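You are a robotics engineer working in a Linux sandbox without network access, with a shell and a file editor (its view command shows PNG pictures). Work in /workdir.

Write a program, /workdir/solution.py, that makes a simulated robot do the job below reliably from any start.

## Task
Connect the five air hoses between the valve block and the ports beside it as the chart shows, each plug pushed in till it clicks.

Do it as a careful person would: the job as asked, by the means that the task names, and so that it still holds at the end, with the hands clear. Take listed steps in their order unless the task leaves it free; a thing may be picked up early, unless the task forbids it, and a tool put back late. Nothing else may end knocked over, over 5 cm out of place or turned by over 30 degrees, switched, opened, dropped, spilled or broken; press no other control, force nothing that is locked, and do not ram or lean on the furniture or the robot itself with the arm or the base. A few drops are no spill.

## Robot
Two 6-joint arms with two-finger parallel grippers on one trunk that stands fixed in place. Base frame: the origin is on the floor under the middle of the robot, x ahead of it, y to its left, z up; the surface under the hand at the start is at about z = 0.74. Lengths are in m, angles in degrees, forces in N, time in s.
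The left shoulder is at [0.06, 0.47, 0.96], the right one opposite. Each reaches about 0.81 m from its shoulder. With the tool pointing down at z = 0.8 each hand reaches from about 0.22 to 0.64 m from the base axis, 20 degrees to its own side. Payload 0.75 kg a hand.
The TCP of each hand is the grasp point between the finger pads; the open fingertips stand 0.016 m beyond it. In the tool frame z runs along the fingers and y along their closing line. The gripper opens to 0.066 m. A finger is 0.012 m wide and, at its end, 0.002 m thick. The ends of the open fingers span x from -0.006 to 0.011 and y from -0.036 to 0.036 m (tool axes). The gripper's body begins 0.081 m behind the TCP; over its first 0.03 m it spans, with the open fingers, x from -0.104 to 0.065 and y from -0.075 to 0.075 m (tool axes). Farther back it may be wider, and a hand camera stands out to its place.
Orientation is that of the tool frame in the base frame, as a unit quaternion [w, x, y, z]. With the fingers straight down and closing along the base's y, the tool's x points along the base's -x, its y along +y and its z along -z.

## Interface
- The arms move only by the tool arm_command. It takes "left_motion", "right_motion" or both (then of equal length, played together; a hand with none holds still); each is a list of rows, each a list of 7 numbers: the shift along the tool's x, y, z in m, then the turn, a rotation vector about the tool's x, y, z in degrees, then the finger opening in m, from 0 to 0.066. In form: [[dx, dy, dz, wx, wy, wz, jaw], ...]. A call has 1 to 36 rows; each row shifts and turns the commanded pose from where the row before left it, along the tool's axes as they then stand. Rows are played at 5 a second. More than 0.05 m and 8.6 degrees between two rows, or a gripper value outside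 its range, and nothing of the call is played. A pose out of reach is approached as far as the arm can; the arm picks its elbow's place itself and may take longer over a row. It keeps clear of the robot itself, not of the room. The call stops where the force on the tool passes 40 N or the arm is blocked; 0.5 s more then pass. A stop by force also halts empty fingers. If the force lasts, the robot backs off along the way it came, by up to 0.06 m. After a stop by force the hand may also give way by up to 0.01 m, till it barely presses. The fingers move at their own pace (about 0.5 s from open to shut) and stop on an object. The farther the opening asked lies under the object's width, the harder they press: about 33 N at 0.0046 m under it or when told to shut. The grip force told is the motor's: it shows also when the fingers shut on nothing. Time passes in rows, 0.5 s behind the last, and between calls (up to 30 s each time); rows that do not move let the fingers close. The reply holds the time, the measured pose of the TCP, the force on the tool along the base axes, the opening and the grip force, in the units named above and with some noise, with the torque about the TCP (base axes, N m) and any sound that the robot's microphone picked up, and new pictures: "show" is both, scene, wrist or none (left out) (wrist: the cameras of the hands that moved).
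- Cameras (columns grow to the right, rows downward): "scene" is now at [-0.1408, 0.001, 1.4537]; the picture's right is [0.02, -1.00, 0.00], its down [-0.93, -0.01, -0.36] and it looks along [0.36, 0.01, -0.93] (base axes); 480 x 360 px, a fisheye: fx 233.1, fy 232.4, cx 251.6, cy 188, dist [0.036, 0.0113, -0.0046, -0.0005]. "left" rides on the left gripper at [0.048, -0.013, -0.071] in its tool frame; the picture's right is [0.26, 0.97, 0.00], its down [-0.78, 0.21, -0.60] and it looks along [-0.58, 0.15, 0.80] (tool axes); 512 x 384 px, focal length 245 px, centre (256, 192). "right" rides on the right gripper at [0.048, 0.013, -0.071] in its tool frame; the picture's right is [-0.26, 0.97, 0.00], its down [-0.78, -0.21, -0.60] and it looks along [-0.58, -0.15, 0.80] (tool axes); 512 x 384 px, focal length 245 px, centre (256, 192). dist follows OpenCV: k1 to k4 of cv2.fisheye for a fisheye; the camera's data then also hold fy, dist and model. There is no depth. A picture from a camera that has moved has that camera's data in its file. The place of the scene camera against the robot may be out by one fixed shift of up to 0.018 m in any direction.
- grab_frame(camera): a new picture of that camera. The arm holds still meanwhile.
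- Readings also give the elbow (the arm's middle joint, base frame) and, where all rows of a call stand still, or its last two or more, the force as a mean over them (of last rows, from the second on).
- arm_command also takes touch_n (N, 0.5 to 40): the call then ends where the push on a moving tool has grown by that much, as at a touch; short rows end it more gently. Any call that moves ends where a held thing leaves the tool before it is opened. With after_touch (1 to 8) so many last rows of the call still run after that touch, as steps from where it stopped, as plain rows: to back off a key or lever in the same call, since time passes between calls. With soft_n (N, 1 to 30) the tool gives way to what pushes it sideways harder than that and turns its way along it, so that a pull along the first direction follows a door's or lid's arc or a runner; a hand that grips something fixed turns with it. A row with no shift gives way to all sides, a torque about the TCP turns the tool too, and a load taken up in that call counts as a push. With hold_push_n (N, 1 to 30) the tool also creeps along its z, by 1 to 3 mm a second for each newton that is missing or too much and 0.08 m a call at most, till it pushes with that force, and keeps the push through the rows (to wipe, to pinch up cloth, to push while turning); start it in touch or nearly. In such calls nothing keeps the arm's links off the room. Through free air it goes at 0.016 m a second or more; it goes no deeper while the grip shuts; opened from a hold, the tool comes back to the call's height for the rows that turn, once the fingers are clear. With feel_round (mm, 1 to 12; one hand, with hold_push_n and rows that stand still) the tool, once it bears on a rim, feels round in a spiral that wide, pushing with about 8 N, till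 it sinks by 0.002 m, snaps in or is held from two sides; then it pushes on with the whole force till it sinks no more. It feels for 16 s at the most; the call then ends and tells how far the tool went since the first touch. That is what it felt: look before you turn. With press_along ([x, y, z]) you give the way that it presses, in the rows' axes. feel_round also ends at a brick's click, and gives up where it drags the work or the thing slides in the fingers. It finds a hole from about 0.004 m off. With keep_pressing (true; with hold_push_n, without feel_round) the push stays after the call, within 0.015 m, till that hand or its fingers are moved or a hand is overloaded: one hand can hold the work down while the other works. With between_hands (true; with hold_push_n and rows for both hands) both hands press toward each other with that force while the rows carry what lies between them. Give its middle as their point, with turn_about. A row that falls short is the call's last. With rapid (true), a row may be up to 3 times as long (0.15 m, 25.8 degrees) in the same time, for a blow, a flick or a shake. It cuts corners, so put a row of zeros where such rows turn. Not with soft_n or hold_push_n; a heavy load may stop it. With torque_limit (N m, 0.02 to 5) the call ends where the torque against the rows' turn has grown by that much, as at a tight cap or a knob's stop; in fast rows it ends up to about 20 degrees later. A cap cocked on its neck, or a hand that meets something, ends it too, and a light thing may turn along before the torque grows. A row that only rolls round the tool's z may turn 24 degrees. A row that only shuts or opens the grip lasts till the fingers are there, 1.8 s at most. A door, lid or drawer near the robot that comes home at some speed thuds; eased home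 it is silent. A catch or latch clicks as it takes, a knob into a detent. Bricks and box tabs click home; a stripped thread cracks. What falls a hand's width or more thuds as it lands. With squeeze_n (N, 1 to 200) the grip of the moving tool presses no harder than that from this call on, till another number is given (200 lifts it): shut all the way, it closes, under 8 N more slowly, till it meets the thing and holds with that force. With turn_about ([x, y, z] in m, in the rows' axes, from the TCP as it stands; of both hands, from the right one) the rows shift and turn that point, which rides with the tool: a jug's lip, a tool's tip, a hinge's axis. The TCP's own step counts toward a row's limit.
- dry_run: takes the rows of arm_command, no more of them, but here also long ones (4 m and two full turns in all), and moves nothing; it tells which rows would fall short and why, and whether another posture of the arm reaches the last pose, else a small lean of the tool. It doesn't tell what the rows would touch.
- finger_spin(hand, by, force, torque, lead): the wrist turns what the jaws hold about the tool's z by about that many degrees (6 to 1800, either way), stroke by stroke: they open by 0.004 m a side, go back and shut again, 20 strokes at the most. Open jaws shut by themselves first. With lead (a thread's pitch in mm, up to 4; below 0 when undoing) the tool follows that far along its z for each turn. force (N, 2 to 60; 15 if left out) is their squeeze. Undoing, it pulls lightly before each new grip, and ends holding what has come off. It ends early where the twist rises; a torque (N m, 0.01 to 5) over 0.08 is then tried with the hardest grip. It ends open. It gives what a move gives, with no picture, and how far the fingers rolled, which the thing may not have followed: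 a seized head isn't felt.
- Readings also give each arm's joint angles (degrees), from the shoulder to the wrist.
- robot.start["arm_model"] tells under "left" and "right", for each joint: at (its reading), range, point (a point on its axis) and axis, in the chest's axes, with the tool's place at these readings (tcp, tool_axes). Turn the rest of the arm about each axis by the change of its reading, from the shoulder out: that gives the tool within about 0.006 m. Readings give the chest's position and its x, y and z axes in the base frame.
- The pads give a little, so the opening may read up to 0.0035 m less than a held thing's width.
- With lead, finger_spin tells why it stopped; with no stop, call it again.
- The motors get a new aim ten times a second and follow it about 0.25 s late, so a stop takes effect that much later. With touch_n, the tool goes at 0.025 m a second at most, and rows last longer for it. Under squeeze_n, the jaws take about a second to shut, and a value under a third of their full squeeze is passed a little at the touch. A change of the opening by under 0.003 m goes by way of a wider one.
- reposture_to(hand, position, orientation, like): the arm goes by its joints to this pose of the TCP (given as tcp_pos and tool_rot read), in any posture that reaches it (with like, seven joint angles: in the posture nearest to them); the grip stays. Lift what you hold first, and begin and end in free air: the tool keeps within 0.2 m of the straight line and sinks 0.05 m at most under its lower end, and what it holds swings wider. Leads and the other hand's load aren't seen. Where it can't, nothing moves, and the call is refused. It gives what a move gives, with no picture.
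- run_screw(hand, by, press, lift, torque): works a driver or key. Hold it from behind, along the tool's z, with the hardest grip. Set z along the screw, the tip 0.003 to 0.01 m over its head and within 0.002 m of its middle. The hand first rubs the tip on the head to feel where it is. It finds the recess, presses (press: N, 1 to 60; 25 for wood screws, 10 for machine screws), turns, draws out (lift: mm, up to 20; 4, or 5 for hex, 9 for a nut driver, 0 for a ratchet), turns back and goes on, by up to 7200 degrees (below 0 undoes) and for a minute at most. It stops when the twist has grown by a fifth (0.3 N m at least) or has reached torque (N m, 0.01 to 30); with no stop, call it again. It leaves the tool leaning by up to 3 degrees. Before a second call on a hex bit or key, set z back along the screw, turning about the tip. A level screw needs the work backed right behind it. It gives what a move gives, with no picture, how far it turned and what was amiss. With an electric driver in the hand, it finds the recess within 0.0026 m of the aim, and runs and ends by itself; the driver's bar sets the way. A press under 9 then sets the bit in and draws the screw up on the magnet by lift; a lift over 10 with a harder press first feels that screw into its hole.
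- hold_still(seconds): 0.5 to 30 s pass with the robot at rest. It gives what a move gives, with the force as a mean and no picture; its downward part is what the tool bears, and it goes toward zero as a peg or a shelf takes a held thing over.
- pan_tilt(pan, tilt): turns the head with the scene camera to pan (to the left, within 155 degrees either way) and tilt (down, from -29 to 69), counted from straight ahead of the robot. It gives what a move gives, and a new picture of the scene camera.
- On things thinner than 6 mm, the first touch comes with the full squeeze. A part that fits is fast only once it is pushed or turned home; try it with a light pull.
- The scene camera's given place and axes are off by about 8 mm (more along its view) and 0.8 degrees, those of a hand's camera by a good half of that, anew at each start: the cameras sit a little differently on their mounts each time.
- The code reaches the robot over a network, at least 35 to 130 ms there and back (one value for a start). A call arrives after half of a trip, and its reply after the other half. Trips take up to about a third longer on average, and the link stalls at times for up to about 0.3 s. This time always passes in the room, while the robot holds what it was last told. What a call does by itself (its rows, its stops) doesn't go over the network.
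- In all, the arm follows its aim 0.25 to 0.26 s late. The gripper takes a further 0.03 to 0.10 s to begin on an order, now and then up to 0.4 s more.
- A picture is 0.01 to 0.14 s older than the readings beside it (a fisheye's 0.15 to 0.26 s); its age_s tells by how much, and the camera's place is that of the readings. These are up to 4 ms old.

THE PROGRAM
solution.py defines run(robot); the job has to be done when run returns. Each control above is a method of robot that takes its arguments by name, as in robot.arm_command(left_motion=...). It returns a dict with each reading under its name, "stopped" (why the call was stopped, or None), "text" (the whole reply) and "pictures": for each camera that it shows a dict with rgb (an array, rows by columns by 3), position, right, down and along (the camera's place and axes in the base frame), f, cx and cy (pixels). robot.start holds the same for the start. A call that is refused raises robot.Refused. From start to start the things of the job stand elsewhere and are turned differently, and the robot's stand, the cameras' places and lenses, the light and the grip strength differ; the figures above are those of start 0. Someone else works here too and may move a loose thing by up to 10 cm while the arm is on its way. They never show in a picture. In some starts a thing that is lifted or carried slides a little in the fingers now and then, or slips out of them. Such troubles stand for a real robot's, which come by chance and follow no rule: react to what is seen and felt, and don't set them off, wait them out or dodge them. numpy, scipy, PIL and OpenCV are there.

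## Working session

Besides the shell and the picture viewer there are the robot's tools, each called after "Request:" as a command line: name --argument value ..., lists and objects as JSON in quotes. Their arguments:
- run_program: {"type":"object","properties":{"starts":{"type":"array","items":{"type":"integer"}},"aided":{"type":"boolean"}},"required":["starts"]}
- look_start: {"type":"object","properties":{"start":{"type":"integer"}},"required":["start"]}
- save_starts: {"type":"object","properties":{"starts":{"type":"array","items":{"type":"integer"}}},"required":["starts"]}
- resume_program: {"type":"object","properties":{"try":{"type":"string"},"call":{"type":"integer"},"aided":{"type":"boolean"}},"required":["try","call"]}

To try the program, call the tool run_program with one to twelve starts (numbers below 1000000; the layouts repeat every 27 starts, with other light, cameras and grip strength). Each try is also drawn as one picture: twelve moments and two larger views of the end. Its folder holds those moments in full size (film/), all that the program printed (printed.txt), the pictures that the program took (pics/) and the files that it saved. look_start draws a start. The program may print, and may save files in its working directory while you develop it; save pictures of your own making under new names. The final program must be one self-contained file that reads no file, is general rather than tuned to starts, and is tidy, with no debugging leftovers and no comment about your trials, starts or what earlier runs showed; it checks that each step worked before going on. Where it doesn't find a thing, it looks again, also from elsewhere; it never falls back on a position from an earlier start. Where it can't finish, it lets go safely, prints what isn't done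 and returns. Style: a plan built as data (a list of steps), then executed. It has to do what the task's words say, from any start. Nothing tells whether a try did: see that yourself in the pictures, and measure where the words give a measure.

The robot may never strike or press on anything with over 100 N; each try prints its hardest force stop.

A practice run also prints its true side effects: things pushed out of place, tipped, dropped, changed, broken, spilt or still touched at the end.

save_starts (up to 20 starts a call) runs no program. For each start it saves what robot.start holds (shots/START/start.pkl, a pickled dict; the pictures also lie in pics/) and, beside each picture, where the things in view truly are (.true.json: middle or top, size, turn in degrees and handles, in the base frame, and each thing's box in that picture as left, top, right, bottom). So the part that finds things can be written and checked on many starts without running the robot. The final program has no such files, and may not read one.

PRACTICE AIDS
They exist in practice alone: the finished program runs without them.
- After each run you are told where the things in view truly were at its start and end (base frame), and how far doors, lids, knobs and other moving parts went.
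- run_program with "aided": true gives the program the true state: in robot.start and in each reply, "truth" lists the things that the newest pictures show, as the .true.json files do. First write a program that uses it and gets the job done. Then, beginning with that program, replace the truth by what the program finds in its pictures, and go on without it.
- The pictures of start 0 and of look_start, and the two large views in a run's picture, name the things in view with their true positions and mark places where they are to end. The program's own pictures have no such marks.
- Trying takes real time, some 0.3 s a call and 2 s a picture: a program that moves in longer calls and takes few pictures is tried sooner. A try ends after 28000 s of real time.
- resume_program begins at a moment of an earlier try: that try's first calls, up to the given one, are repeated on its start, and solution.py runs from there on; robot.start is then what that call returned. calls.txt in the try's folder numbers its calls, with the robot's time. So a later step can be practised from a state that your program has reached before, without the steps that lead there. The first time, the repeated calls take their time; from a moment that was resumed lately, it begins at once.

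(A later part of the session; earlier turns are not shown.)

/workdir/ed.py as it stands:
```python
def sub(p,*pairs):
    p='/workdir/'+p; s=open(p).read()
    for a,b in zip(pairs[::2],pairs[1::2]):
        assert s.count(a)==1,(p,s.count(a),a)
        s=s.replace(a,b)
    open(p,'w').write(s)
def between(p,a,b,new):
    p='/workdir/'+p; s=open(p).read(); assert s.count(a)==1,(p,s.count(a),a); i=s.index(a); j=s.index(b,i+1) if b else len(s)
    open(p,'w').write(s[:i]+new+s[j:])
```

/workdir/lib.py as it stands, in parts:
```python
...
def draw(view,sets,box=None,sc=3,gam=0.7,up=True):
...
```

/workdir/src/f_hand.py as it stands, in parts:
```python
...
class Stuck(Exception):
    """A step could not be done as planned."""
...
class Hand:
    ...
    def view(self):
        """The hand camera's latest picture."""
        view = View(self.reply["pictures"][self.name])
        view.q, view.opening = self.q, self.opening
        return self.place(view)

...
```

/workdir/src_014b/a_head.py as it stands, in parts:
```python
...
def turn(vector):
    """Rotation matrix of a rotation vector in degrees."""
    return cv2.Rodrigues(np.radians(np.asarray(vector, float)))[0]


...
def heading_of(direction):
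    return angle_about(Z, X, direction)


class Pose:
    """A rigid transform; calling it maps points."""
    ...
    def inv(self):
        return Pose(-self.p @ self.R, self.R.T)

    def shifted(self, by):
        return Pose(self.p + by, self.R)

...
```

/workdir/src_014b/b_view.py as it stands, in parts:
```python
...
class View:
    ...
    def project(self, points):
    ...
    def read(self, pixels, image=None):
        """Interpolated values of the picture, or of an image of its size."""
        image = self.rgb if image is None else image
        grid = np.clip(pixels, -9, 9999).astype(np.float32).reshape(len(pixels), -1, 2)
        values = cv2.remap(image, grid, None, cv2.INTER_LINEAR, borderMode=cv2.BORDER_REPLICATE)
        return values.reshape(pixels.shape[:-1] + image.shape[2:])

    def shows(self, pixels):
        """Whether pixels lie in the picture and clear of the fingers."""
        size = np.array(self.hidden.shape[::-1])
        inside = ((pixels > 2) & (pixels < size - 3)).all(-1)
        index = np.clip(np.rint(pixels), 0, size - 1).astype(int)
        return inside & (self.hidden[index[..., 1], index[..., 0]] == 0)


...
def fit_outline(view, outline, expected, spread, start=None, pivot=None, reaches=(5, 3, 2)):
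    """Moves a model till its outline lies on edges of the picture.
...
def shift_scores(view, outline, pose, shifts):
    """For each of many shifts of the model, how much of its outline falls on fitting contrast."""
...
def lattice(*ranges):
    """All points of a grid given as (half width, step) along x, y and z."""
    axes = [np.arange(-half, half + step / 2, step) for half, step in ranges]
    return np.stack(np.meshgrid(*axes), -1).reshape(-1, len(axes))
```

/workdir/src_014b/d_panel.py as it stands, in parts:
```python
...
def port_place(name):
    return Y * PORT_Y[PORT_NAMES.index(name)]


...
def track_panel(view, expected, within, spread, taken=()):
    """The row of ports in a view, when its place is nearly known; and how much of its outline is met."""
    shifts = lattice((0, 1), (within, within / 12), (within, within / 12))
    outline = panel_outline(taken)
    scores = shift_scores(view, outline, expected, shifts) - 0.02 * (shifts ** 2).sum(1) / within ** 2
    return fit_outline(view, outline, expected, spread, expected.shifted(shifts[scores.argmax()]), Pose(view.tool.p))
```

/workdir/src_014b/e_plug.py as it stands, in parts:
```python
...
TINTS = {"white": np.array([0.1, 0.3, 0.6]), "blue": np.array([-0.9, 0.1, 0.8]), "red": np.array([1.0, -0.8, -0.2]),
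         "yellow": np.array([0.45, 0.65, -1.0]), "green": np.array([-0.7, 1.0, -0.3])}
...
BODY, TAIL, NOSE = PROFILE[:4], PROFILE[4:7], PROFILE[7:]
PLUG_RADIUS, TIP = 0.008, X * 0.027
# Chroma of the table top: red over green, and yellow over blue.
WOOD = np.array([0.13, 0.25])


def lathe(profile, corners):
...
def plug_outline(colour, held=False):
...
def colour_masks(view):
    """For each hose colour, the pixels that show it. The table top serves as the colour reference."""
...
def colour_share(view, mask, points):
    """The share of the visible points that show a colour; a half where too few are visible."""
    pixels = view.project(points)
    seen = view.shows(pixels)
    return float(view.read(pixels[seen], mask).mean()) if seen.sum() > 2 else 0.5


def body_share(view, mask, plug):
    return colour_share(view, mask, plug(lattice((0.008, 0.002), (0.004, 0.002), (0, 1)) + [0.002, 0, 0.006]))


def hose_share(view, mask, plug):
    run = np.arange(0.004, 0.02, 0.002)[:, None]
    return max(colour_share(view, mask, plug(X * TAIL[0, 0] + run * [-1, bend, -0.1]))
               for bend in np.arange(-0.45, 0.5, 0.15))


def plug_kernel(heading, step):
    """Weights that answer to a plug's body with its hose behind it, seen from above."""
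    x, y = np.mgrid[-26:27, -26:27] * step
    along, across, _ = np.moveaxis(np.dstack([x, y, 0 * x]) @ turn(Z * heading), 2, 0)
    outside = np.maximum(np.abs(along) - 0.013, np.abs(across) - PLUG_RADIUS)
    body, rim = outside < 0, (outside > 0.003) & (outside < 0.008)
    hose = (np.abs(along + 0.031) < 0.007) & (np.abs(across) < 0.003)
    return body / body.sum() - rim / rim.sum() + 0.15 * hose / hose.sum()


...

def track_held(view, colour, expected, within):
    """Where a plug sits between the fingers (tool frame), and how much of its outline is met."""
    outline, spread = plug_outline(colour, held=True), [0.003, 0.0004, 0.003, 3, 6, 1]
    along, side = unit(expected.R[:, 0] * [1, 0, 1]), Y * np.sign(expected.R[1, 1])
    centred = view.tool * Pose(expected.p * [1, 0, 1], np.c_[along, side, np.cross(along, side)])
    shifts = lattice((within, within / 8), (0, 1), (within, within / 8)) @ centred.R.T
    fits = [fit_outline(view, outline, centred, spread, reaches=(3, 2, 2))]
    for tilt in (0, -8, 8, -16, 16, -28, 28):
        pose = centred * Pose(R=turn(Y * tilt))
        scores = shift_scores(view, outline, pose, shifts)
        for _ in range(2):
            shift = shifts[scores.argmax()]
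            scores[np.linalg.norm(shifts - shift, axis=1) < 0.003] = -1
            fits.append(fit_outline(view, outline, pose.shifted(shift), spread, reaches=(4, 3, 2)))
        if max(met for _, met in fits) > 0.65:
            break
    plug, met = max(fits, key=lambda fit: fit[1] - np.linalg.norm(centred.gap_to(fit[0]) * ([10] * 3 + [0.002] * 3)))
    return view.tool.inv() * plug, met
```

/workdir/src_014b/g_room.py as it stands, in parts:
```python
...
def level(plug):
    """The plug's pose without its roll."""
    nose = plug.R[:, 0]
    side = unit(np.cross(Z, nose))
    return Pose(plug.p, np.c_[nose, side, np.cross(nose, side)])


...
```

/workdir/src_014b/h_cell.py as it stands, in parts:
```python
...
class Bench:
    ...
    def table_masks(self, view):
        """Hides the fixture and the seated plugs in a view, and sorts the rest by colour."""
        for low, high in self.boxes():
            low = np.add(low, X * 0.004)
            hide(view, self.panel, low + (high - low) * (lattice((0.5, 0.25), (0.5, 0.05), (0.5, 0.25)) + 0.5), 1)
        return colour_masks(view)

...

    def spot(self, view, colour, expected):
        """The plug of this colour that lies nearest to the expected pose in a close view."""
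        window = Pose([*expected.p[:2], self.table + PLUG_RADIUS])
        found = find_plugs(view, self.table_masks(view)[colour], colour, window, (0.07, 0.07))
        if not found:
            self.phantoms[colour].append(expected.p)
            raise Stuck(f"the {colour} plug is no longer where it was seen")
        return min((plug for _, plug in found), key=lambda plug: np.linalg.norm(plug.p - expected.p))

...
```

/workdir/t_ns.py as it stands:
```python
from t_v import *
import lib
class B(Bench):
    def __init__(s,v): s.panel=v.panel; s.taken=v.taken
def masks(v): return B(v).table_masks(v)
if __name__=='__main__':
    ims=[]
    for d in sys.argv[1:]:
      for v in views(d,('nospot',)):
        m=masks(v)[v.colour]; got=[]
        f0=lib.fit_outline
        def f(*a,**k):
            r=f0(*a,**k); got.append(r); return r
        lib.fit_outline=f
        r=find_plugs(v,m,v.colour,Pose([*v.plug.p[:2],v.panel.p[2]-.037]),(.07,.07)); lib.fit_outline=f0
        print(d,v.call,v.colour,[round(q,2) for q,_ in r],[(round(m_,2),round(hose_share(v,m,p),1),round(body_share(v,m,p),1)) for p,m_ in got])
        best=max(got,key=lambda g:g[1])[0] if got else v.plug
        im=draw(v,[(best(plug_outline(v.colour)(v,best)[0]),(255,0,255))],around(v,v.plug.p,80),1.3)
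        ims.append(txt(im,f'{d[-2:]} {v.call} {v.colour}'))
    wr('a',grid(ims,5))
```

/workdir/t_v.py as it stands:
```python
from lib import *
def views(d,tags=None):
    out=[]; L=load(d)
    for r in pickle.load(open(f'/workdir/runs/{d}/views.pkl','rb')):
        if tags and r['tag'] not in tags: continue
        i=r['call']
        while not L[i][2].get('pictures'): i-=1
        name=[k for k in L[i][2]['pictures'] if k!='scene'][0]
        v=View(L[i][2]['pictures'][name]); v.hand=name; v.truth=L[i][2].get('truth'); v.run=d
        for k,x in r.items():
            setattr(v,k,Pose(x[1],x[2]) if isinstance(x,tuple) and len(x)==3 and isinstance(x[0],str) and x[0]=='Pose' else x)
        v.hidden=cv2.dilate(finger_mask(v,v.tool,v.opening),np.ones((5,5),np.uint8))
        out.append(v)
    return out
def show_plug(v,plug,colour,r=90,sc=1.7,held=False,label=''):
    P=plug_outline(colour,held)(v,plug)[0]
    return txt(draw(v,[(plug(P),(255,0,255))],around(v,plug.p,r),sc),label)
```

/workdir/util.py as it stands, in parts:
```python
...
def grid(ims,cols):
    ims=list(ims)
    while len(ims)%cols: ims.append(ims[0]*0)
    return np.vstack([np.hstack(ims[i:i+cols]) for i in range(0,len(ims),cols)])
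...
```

View /workdir/v/a.png

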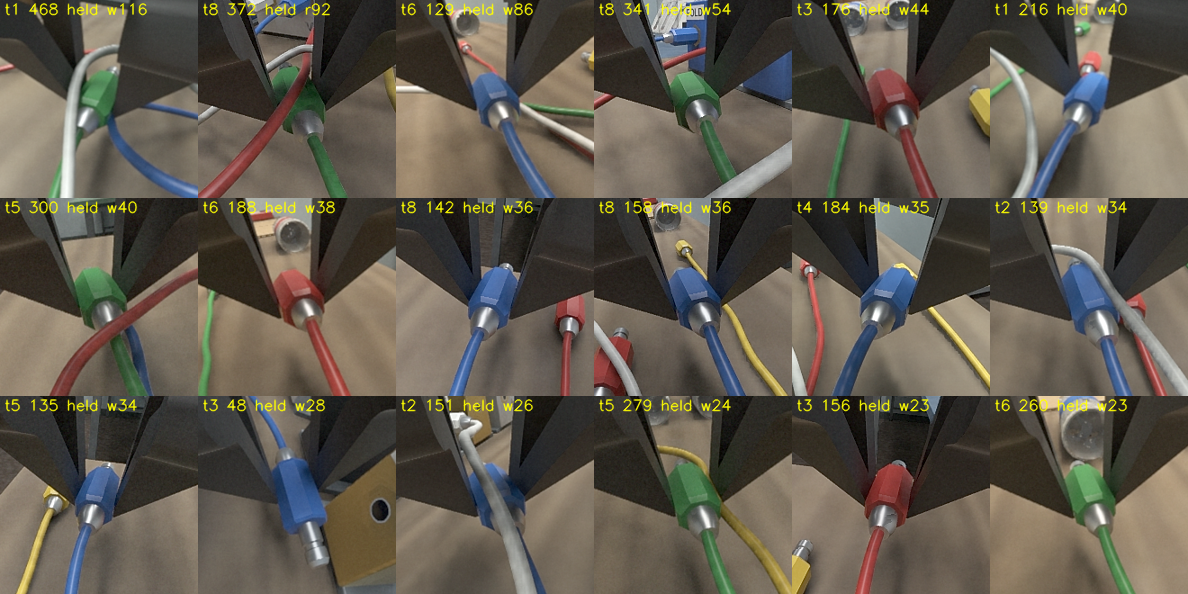

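```bash
cd /workdir && cat > e2.py <<'EOF'
from ed import *
sub('src/e_plug.py','PLUG_RADIUS, TIP = 0.008, X * 0.027\n','PLUG_RADIUS, HOSE_RADIUS, TIP = 0.008, 0.003, X * 0.027\n',
'WOOD = np.array([0.13, 0.25])\n','WOOD = np.array([0.13, 0.25])\nPLAN_STEP = 0.0015\n')
between('src/e_plug.py','def plug_kernel(','def track_held(','''def plan_of(view, mask, window, half):
    """A mask as it would be seen from straight above a window of the table, and the places of its cells."""
    x, y = np.mgrid[-half[0]:half[0]:PLAN_STEP, -half[1]:half[1]:PLAN_STEP]
    places = window(np.dstack([x, y, 0 * x]))
    pixels = view.project(places)
    return view.read(pixels, mask) * view.shows(pixels), places


def plug_shape(along, across):
    """Weights that answer to a plug's body with its hose behind it."""
    outside = np.maximum(np.abs(along) - 0.013, across - PLUG_RADIUS)
    body, rim = outside < 0, (outside > 0.003) & (outside < 0.008)
    hose = (np.abs(along + 0.031) < 0.007) & (across < HOSE_RADIUS)
    return body / body.sum() - rim / rim.sum() + 0.15 * hose / hose.sum()


def hose_shape(along, across):
    """Weights that answer to a straight piece of hose."""
    core = (np.abs(along) < 0.012) * np.maximum(0, 1 - (across / HOSE_RADIUS) ** 2)
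    flanks = (np.abs(along) < 0.012) & (across > 0.005) & (across < 0.009)
    return core / core.sum() - 1.5 * flanks / flanks.sum()


def matches(plan, places, shape, least, count):
    """Places and headings at which a shape fits the plan, the best first."""
    x, y = np.mgrid[-26:27, -26:27] * PLAN_STEP
    headings, answers = np.arange(0, 360, 15), []
    for heading in headings:
        along, across, _ = np.moveaxis(np.dstack([x, y, 0 * x]) @ turn(Z * heading), 2, 0)
        answers.append(cv2.filter2D(plan, -1, shape(along, np.abs(across)), borderType=cv2.BORDER_CONSTANT))
    best, which = np.max(answers, 0), np.argmax(answers, 0)
    for _ in range(count):
        at = np.unravel_index(best.argmax(), best.shape)
        if best[at] < least:
            break
        best[np.linalg.norm(places - places[at], axis=2) < 0.016] = 0
        yield places[at], headings[which[at]]


def find_plugs(view, mask, colour, window, half, raised=False):
    """Plugs of one colour that lie in a window of the table, as (quality, pose)."""
    outline, shifts, found = plug_outline(colour), lattice((0.004, 0.001), (0.004, 0.001), (0, 1)), []
    spread = [0.005, 0.005, 0.005, 15, 10, 8] if raised else [0.005, 0.005, 0.002, 4, 3, 8]
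    for place, lie in matches(*plan_of(view, mask, window, half), plug_shape, 0.4, 4):
        fits = []
        for heading in (lie, lie + 180):
            poses = [Pose(place, window.R @ turn(Z * (heading + more))) for more in range(-24, 25, 8)]
            scores = np.array([shift_scores(view, outline, pose, shifts) for pose in poses])
            which, shift = np.unravel_index(scores.argmax(), scores.shape)
            plug, met = fit_outline(view, outline, poses[which].shifted(shifts[shift]), spread, reaches=(4, 3, 2))
            fits.append((met + 0.2 * hose_share(view, mask, plug) - 0.5 * rim_share(view, mask, plug), plug))
        quality, plug = max(fits, key=lambda fit: fit[0])
        if quality > 0.55 and body_share(view, mask, plug) > 0.45:
            found.append((quality, plug))
    return found


def find_hose(view, masks, colour, window, half):
    """Pieces of one hose in a window of the table, as (crowding by the other hoses, pose)."""
    pieces = [Pose(place, window.R @ turn(Z * heading))
              for place, heading in matches(*plan_of(view, masks[colour], window, half), hose_shape, 0.5, 24)]
    return [(crowding(view, masks, colour, piece), piece) for piece in pieces]


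''')
sub('src/e_plug.py','def hose_share(','''def rim_share(view, mask, plug):
    return colour_share(view, mask, plug(lattice((0.012, 0.003), (0.014, 0.028), (0, 1))))


def crowding(view, masks, colour, thing):
    """The share of the span of the open fingers round a thing that other hoses take up."""
    span = level(thing)(lattice((0.009, 0.002), (0.015, 0.001), (0, 1)) + X * 0.002)
    return sum(colour_share(view, mask, span) for other, mask in masks.items() if other != colour)


def hose_share(''')
between('src/h_cell.py','    def spot(self',None,'''    def spot_plug(self, view, colour, expected):
        """The plug of this colour near the expected pose in a close view, on the table or raised on hoses."""
        mask, found = self.table_masks(view)[colour], []
        for height in (0, 0.012, 0.026, 0.042):
            window = Pose([*expected.p[:2], self.table + PLUG_RADIUS + height])
            found += [(quality - height - np.linalg.norm(plug.p - expected.p), plug)
                      for quality, plug in find_plugs(view, mask, colour, window, (0.07, 0.07), height > 0)]
            if any(quality > 0.8 for quality, _ in found):
                break
        if not found:
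            self.phantoms[colour].append(expected.p)
            raise Stuck(f"the {colour} plug is no longer where it was seen")
        return max(found, key=lambda fit: fit[0])[1]

    def hose_near(self, view, colour, place, within):
        window = Pose([*place[:2], self.table + 2 * HOSE_RADIUS])
        return find_hose(view, self.table_masks(view), colour, window, (within, within))

    def spot_hose(self, view, colour, expected):
        """The piece of this hose that lies nearest to the expected pose in a close view."""
        pieces = [piece for _, piece in self.hose_near(view, colour, expected.p, 0.05)]
        if not pieces:
            raise Stuck(f"the {colour} hose is no longer where it was seen")
        piece = min(pieces, key=lambda piece: np.linalg.norm(piece.p - expected.p))
        along = np.clip(piece.inv()(expected.p)[0], -0.008, 0.008)
        return piece * Pose(X * along, turn(Z * 180 * (piece.R[:, 0] @ expected.R[:, 0] < 0)))

    def plug_in_port(self, view, colour, port):
        """The row of ports in a view, and how far the plug of this colour stands out of its port; or None."""
        panel = track_panel(view, self.panel, 0.005, [0.002] * 3 + [0.5] * 3, self.taken)[0]
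        home, mask, fits = panel * Pose(port_place(port) - X * BODY[-1, 0]), colour_masks(view)[colour], []
        for out in (0, 0.003, 0.006, 0.009):
            plug, met = fit_outline(view, plug_outline(colour), home * Pose(X * -out),
                                    [0.002, 0.001, 0.001, 12, 2, 2], reaches=(5, 3, 2))
            if met > 0.3 and body_share(view, mask, plug) > 0.2:
                fits.append((met - 8 * out, -home.inv()(plug.p)[0]))
        return (panel, max(fits)[1]) if fits else None
''')
EOF
python e2.py && cat > t_spot.py <<'EOF'
from t_ns import *
import time
E=[];ims=[]
for d in sorted(glob.glob('runs/014_*')):
    es=[]
    for v in views(d[5:],('spot','nospot')):
        b=B(v); b.phantoms={v.colour:[]}
        try: p=b.spot_plug(v,v.colour,v.plug)
        except Stuck: p=None
        T=[t for t in v.truth or [] if t['name']==v.colour+' hose plug']
        if p is None or not T: print(d[-1],v.call,v.tag,'none',p is None); ims.append(show_plug(v,v.plug,v.colour,70,1.4,label=f'{d[-1]} {v.call} none')); continue
        t=min(T,key=lambda t:np.linalg.norm(t['centre']-p.p))
        es.append((v,p,(p([.002,0,0])-t['centre'])*1000,(v.plug([.002,0,0])-t['centre'])*1000,(heading_of(p.R[:,0])-t['yaw'])%180-90,t))
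    m=np.median([e[2] for e in es],0)
    for v,p,e,e0,h,t in es:
        E.append([*(e-m),h,*(e0-m if v.tag=='spot' else e*0)])
        if np.linalg.norm(e-m)>5 or v.tag=='nospot' or abs(h)>5: print(d[-1],v.call,v.tag,(e-m).round(1),(e0-m).round(1),round(h),t['centre'][2],t.get('tilt'),round(np.degrees(p.R[2,0]))); ims.append(show_plug(v,p,v.colour,70,1.4,label=f'{d[-1]} {v.call}'))
print(np.std(E,0).round(1)); wr('a',grid(ims[:24],6))
EOF
time python t_spot.py
```

```text
1 100 nospot none True
1 201 nospot none True
1 32 spot [ 5.3  0.3 -0.2] [ 5.3  0.3 -0.2] 0 0.748 89 -1
1 61 spot [5.9 0.7 1.1] [5.9 0.7 1.2] -1 0.748 90 1
1 72 spot [-0.3 -5.9 -3.5] [-0.3 -6.  -3.5] 3 0.748 90 -1
1 108 spot [-3.3  3.3  4.8] [ 1.1 -7.8 -4.1] 4 0.748 90 3
1 146 spot [ 1.9 -3.8 -3.4] [4.1 0.2 0.7] 1 0.748 90 1
1 212 spot [ 7.4 -2.   0.5] [ 7.4 -1.9  0.6] 2 0.748 90 0
1 225 spot [ 5.4  0.8 -0.2] [ 5.4  0.8 -0.2] 1 0.748 90 0
1 240 spot [-6.2  1.7 -0.5] [-6.2  1.7 -0.6] 0 0.748 90 0
1 256 spot [-6.1 -1.5 -0.3] [-6.5 -0.9 -0.6] 1 0.748 90 1
1 300 spot [ 9.1 -1.2 -0.1] [ 9.1 -1.  -0.4] 2 0.748 90 0
1 416 spot [5.9 0.5 1.3] [5.9 0.6 1.3] 0 0.748 90 0
1 440 nospot [-1.1 -0.1  1. ] [ 6.5  2.5 -2.1] 5 0.748 90 3
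2 252 nospot none True
2 300 nospot none True
2 556 nospot none True
2 191 nospot [-0.8  0.2  0.8] [  1.3   0.3 -11.4] -4 0.758 101 2
2 203 nospot [-1.1  0.1  0.9] [  1.1  -5.1 -10.7] -4 0.758 101 2
2 227 nospot [-0.4 -0.1 -0.2] [  0.5  11.3 -13.2] -3 0.758 101 8
2 275 nospot [-0.7  0.   0.5] [  1.1  -5.3 -10.8] -3 0.758 101 5
2 323 nospot [-0.8 -0.   0.7] [  1.3  -4.9 -10.8] -3 0.758 101 6
2 347 nospot [-0.2 -0.   0.2] [  1.3  -5.4 -10.9] -3 0.758 101 5
5 111 spot [-3.9 -2.4 -2.7] [-2.4  0.8  1.1] 0 0.748 90 0
6 77 spot [3.4 2.4 4.8] [1.7 2.  3.2] -3 0.748 90 -4
8 354 spot [ 0.5  0.  -1. ] [ 0.5  0.  -1. ] -86 0.75 97 6
[2.3 1.3 1.4 8.5 2.2 1.4 1.3]
real	0m43.394s
user	0m42.748s
sys	0m0.717s
```

View /workdir/v/a.png

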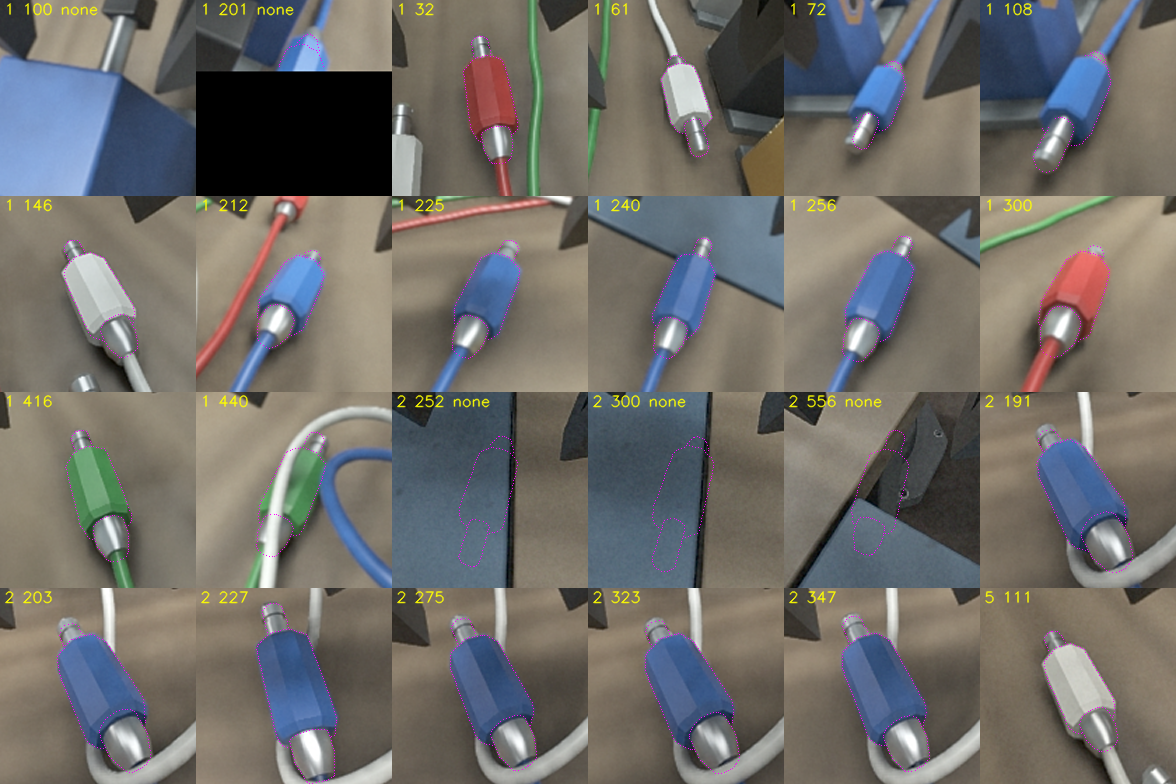

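```bash
cd /workdir && grep -h "calibrate ->" runs/014_start*/out.txt runs/018*/out.txt | sed 's/  */ /g' | cut -c1-170; cat > t_cal2.py <<'EOF'
from t_v import *
for d in sorted(glob.glob('runs/014_*')+glob.glob('runs/018_*')):
    o={'left':[],'right':[]}
    for v in views(d[5:],('spot',)):
        T=[t for t in v.truth or [] if t['name']==v.colour+' hose plug']; p=v.plug
        t=min(T,key=lambda t:np.linalg.norm(t['centre']-p.p))
        face=np.array([0.511+0.05*(v.panel.p[0]>.536),-0.02,0.785])
        e=(v.panel.inv()(p([.002,0,0]))-(t['centre']-face))*1000
        o[v.hand].append((t['centre'][1],e[0]))
    print(d[-2:],*[h[0]+' '+' '.join(f'{y*100:.0f}:{e:.0f}' for y,e in sorted(o[h])) for h in o],sep=' | ')
EOF
python t_cal2.py
```

```text
 18 calibrate -> right n7 panel [0.5025 0.0886 0.7826] 0.7 f244.4 mount[ 50.5 10.5 -73.1] faults[-0.4 -0.2 -0. 5.3 -0.4 3.1 1. ] max[0.9 1.6 1.1 0.3 0.3 0.4]
 25 calibrate -> left n6 panel [0.5025 0.0871 0.7825] 0.9 f242.4 mount[ 51.5 -21.2 -77.7] faults[-1.6 -0.1 0.8 3. 3.1 -1.2 -0.2] max[0.9 1. 0.7 0.3 0.4 0.3]
 18 calibrate -> right n7 panel [ 0.5613 -0.1193 0.7817] 0.3 f242.1 mount[ 42.3 13.9 -65.7] faults[ 0.7 0.3 0.4 -0.9 -2. 2.6 0.3] max[1.3 0.5 0.6 0.4 0.3 0.3]
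 24 calibrate -> left n4 panel [ 0.5619 -0.1202 0.782 ] 0.2 f245.9 mount[ 50.8 -13.3 -80.2] faults[-0.1 -0.2 0.4 1.6 -1.3 -1.2 0. ] max[0.6 0.9 0.8 0.2 0.3 0.2]
 18 calibrate -> right n7 panel [ 0.5055 -0.0192 0.783 ] -0.3 f244.7 mount[ 43.2 10.1 -68.5] faults[-0.7 -0.2 0.3 2.9 0.7 -1.9 -0.7] max[ 3.4 48.9 0.6 0.5 0.5 0.8]
 26 calibrate -> left n6 panel [ 0.5048 -0.0191 0.7824] -0.1 f245.1 mount[ 52.8 -9.6 -71.2] faults[ 1. -0.1 0.7 -1.3 -0.7 -1.7 -0.5] max[0.6 1.4 0.6 0.2 0.3 0.3]
 18 calibrate -> right n7 panel [ 0.5094 -0.078 0.7824] -0.3 f243.2 mount[ 48.5 11.7 -66.4] faults[ 1.5 0.7 -0.1 -5.7 0.4 -1.7 -0.6] max[0.9 0.5 0.6 0.4 0.2 0.2]
 26 calibrate -> left n6 panel [ 0.5089 -0.077 0.7822] -0.3 f245.1 mount[ 56. -12.2 -78.3] faults[ 0.2 0.1 0.3 2.1 -1.9 -3.8 0.4] max[0.7 0.9 0.3 0.1 0.2 0.1]
 18 calibrate -> right n7 panel [ 0.5123 -0.0163 0.7826] 0.1 f244.1 mount[ 53.7 11.7 -68.1] faults[-0.7 -0. 0. 4.4 -1.6 -0.4 0.1] max[1.4 1.3 1. 0.2 0.3 0.4]
 26 calibrate -> left n6 panel [ 0.5131 -0.018 0.7818] 0.1 f243.9 mount[ 54.7 -15.7 -72.5] faults[-1.4 -0.1 0.6 4.2 -1.5 2. 0.2] max[0.3 1.2 0.6 0.3 0.3 0.4]
 18 calibrate -> right n7 panel [ 0.5041 -0.024 0.7823] -0.4 f243.0 mount[ 45.7 12.1 -69. ] faults[ 0.5 0.3 0.2 -1.6 1.4 -1.6 -0.6] max[1. 1.4 0.6 0.3 0.4 0.2]
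 26 calibrate -> left n6 panel [ 0.5017 -0.0218 0.7818] 0.0 f244.4 mount[ 50.4 -14.5 -73.2] faults[ 0.2 -0.1 0.7 1.1 0.5 1.1 -0.7] max[1.2 1.3 0.5 0.3 0.4 0.3]
 18 calibrate -> right n7 panel [ 0.5054 -0.0191 0.7825] -0.4 f244.1 mount[ 43.1 10. -68.2] faults[-0.6 -0.1 0.5 2.9 0.5 -1.6 -0.1] max[1.2 1.5 0.5 0.5 0.3 0.2]
 26 calibrate -> left n6 panel [ 0.5047 -0.0188 0.782 ] -0.2 f245.0 mount[ 52.8 -9.5 -71.1] faults[ 0.9 -0.1 0.8 -1.3 -0.7 -1.8 -0.1] max[0.4 1.2 0.8 0.3 0.3 0.3]
 18 calibrate -> right n7 panel [ 0.5077 -0.0232 0.7829] -0.8 f244.5 mount[ 51.6 16.3 -75.7] faults[-0.6 0.3 -0. 1. 1.7 -0.5 0.6] max[1.1 1.3 0.5 0.2 0.3 0.1]
 26 calibrate -> left n6 panel [ 0.5064 -0.0217 0.782 ] -0.6 f244.7 mount[ 46.8 -15.4 -66.8] faults[ 1.9 0.3 0.2 -3.6 -1.6 3.4 -0.1] max[0.8 0.8 0.5 0.2 0.2 0.1]
t1 | l -13:4 -8:3 6:3 14:-1 17:-1 30:-1 30:-1 32:-1 37:2 37:4 37:2 37:2 44:-3 46:-2 | r -29:-2 -17:-0 -13:-1 -12:-1 -12:1 -11:-1 -7:-1 -6:-0
t2 | l 11:0 12:-1 19:0 | r -50:0 -48:-0 -36:-0 -36:-1 -35:-0 -29:-1 -25:0 -21:1 -18:1 -13:1 -8:2 -6:1 -6:1 -1:1 6:1 9:0
t3 | l -13:2 19:1 20:1 20:1 28:1 | r -29:2 -25:4 -24:2 -21:1 -19:2 4:1 12:1
t5 | l 4:0 19:2 21:2 25:2 | r -37:-1 -31:0 -25:-0 -24:0 -21:1 -18:0 -2:1 4:-1 5:0 9:1
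t6 | l -11:2 10:-0 16:-1 17:-1 34:-1 | r -38:-0 -27:2 -24:-1 -16:0 -16:-0 -13:1 4:1 8:1
t8 | l 14:0 14:1 14:-0 28:0 28:1 28:1 34:1 | r -32:1 -31:0 -31:-1 -30:0 -15:-0 -14:0 -14:0 -4:2 4:1 7:1 12:1 14:-0
t3 | l -13:2 19:0 20:0 20:1 | r -24:2 -24:3 -24:2 -21:1 3:0
t4 | l -15:1 -9:1 7:0 7:1 28:0 30:-0 30:1 | r -33:1 -23:1 -17:1 -15:2 3:-0
```

```bash
cd /workdir && cat > t_hose.py <<'EOF'
from t_ns import *
ims=[]
C={'white':(0,0,0),'blue':(255,128,0),'red':(0,255,255),'yellow':(0,0,255),'green':(255,0,255)}
for d,tag,n in (('014_start1','survey',0),('014_start2','survey',3),('014_start5','survey',-1),('014_start8','survey',-2),('014_start1','spot',-3),('014_start6','spot',-2)):
    v=views(d,(tag,))[n]; b=B(v); im=draw(v,[],sc=1,up=False).copy()
    c0=v.panel([-0.1,v.station[1],0]) if tag=='survey' else v.plug.p
    for c in TINTS:
        for cr,p in b.hose_near(v,c,c0,0.14):
            u=v.project(p(np.outer([-.005,.005],X))); cv2.line(im,*[tuple((x*16).astype(int)) for x in u],C[c],2 if cr<.05 else 1,cv2.LINE_AA,4)
    ims.append(cv2.resize(im[::-1,::-1],None,fx=.83,fy=.83,interpolation=cv2.INTER_AREA))
wr('a',grid(ims,3))
EOF
time python t_hose.py
```

```text
real	0m6.521s
user	0m5.264s
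sys	0m1.453s
```

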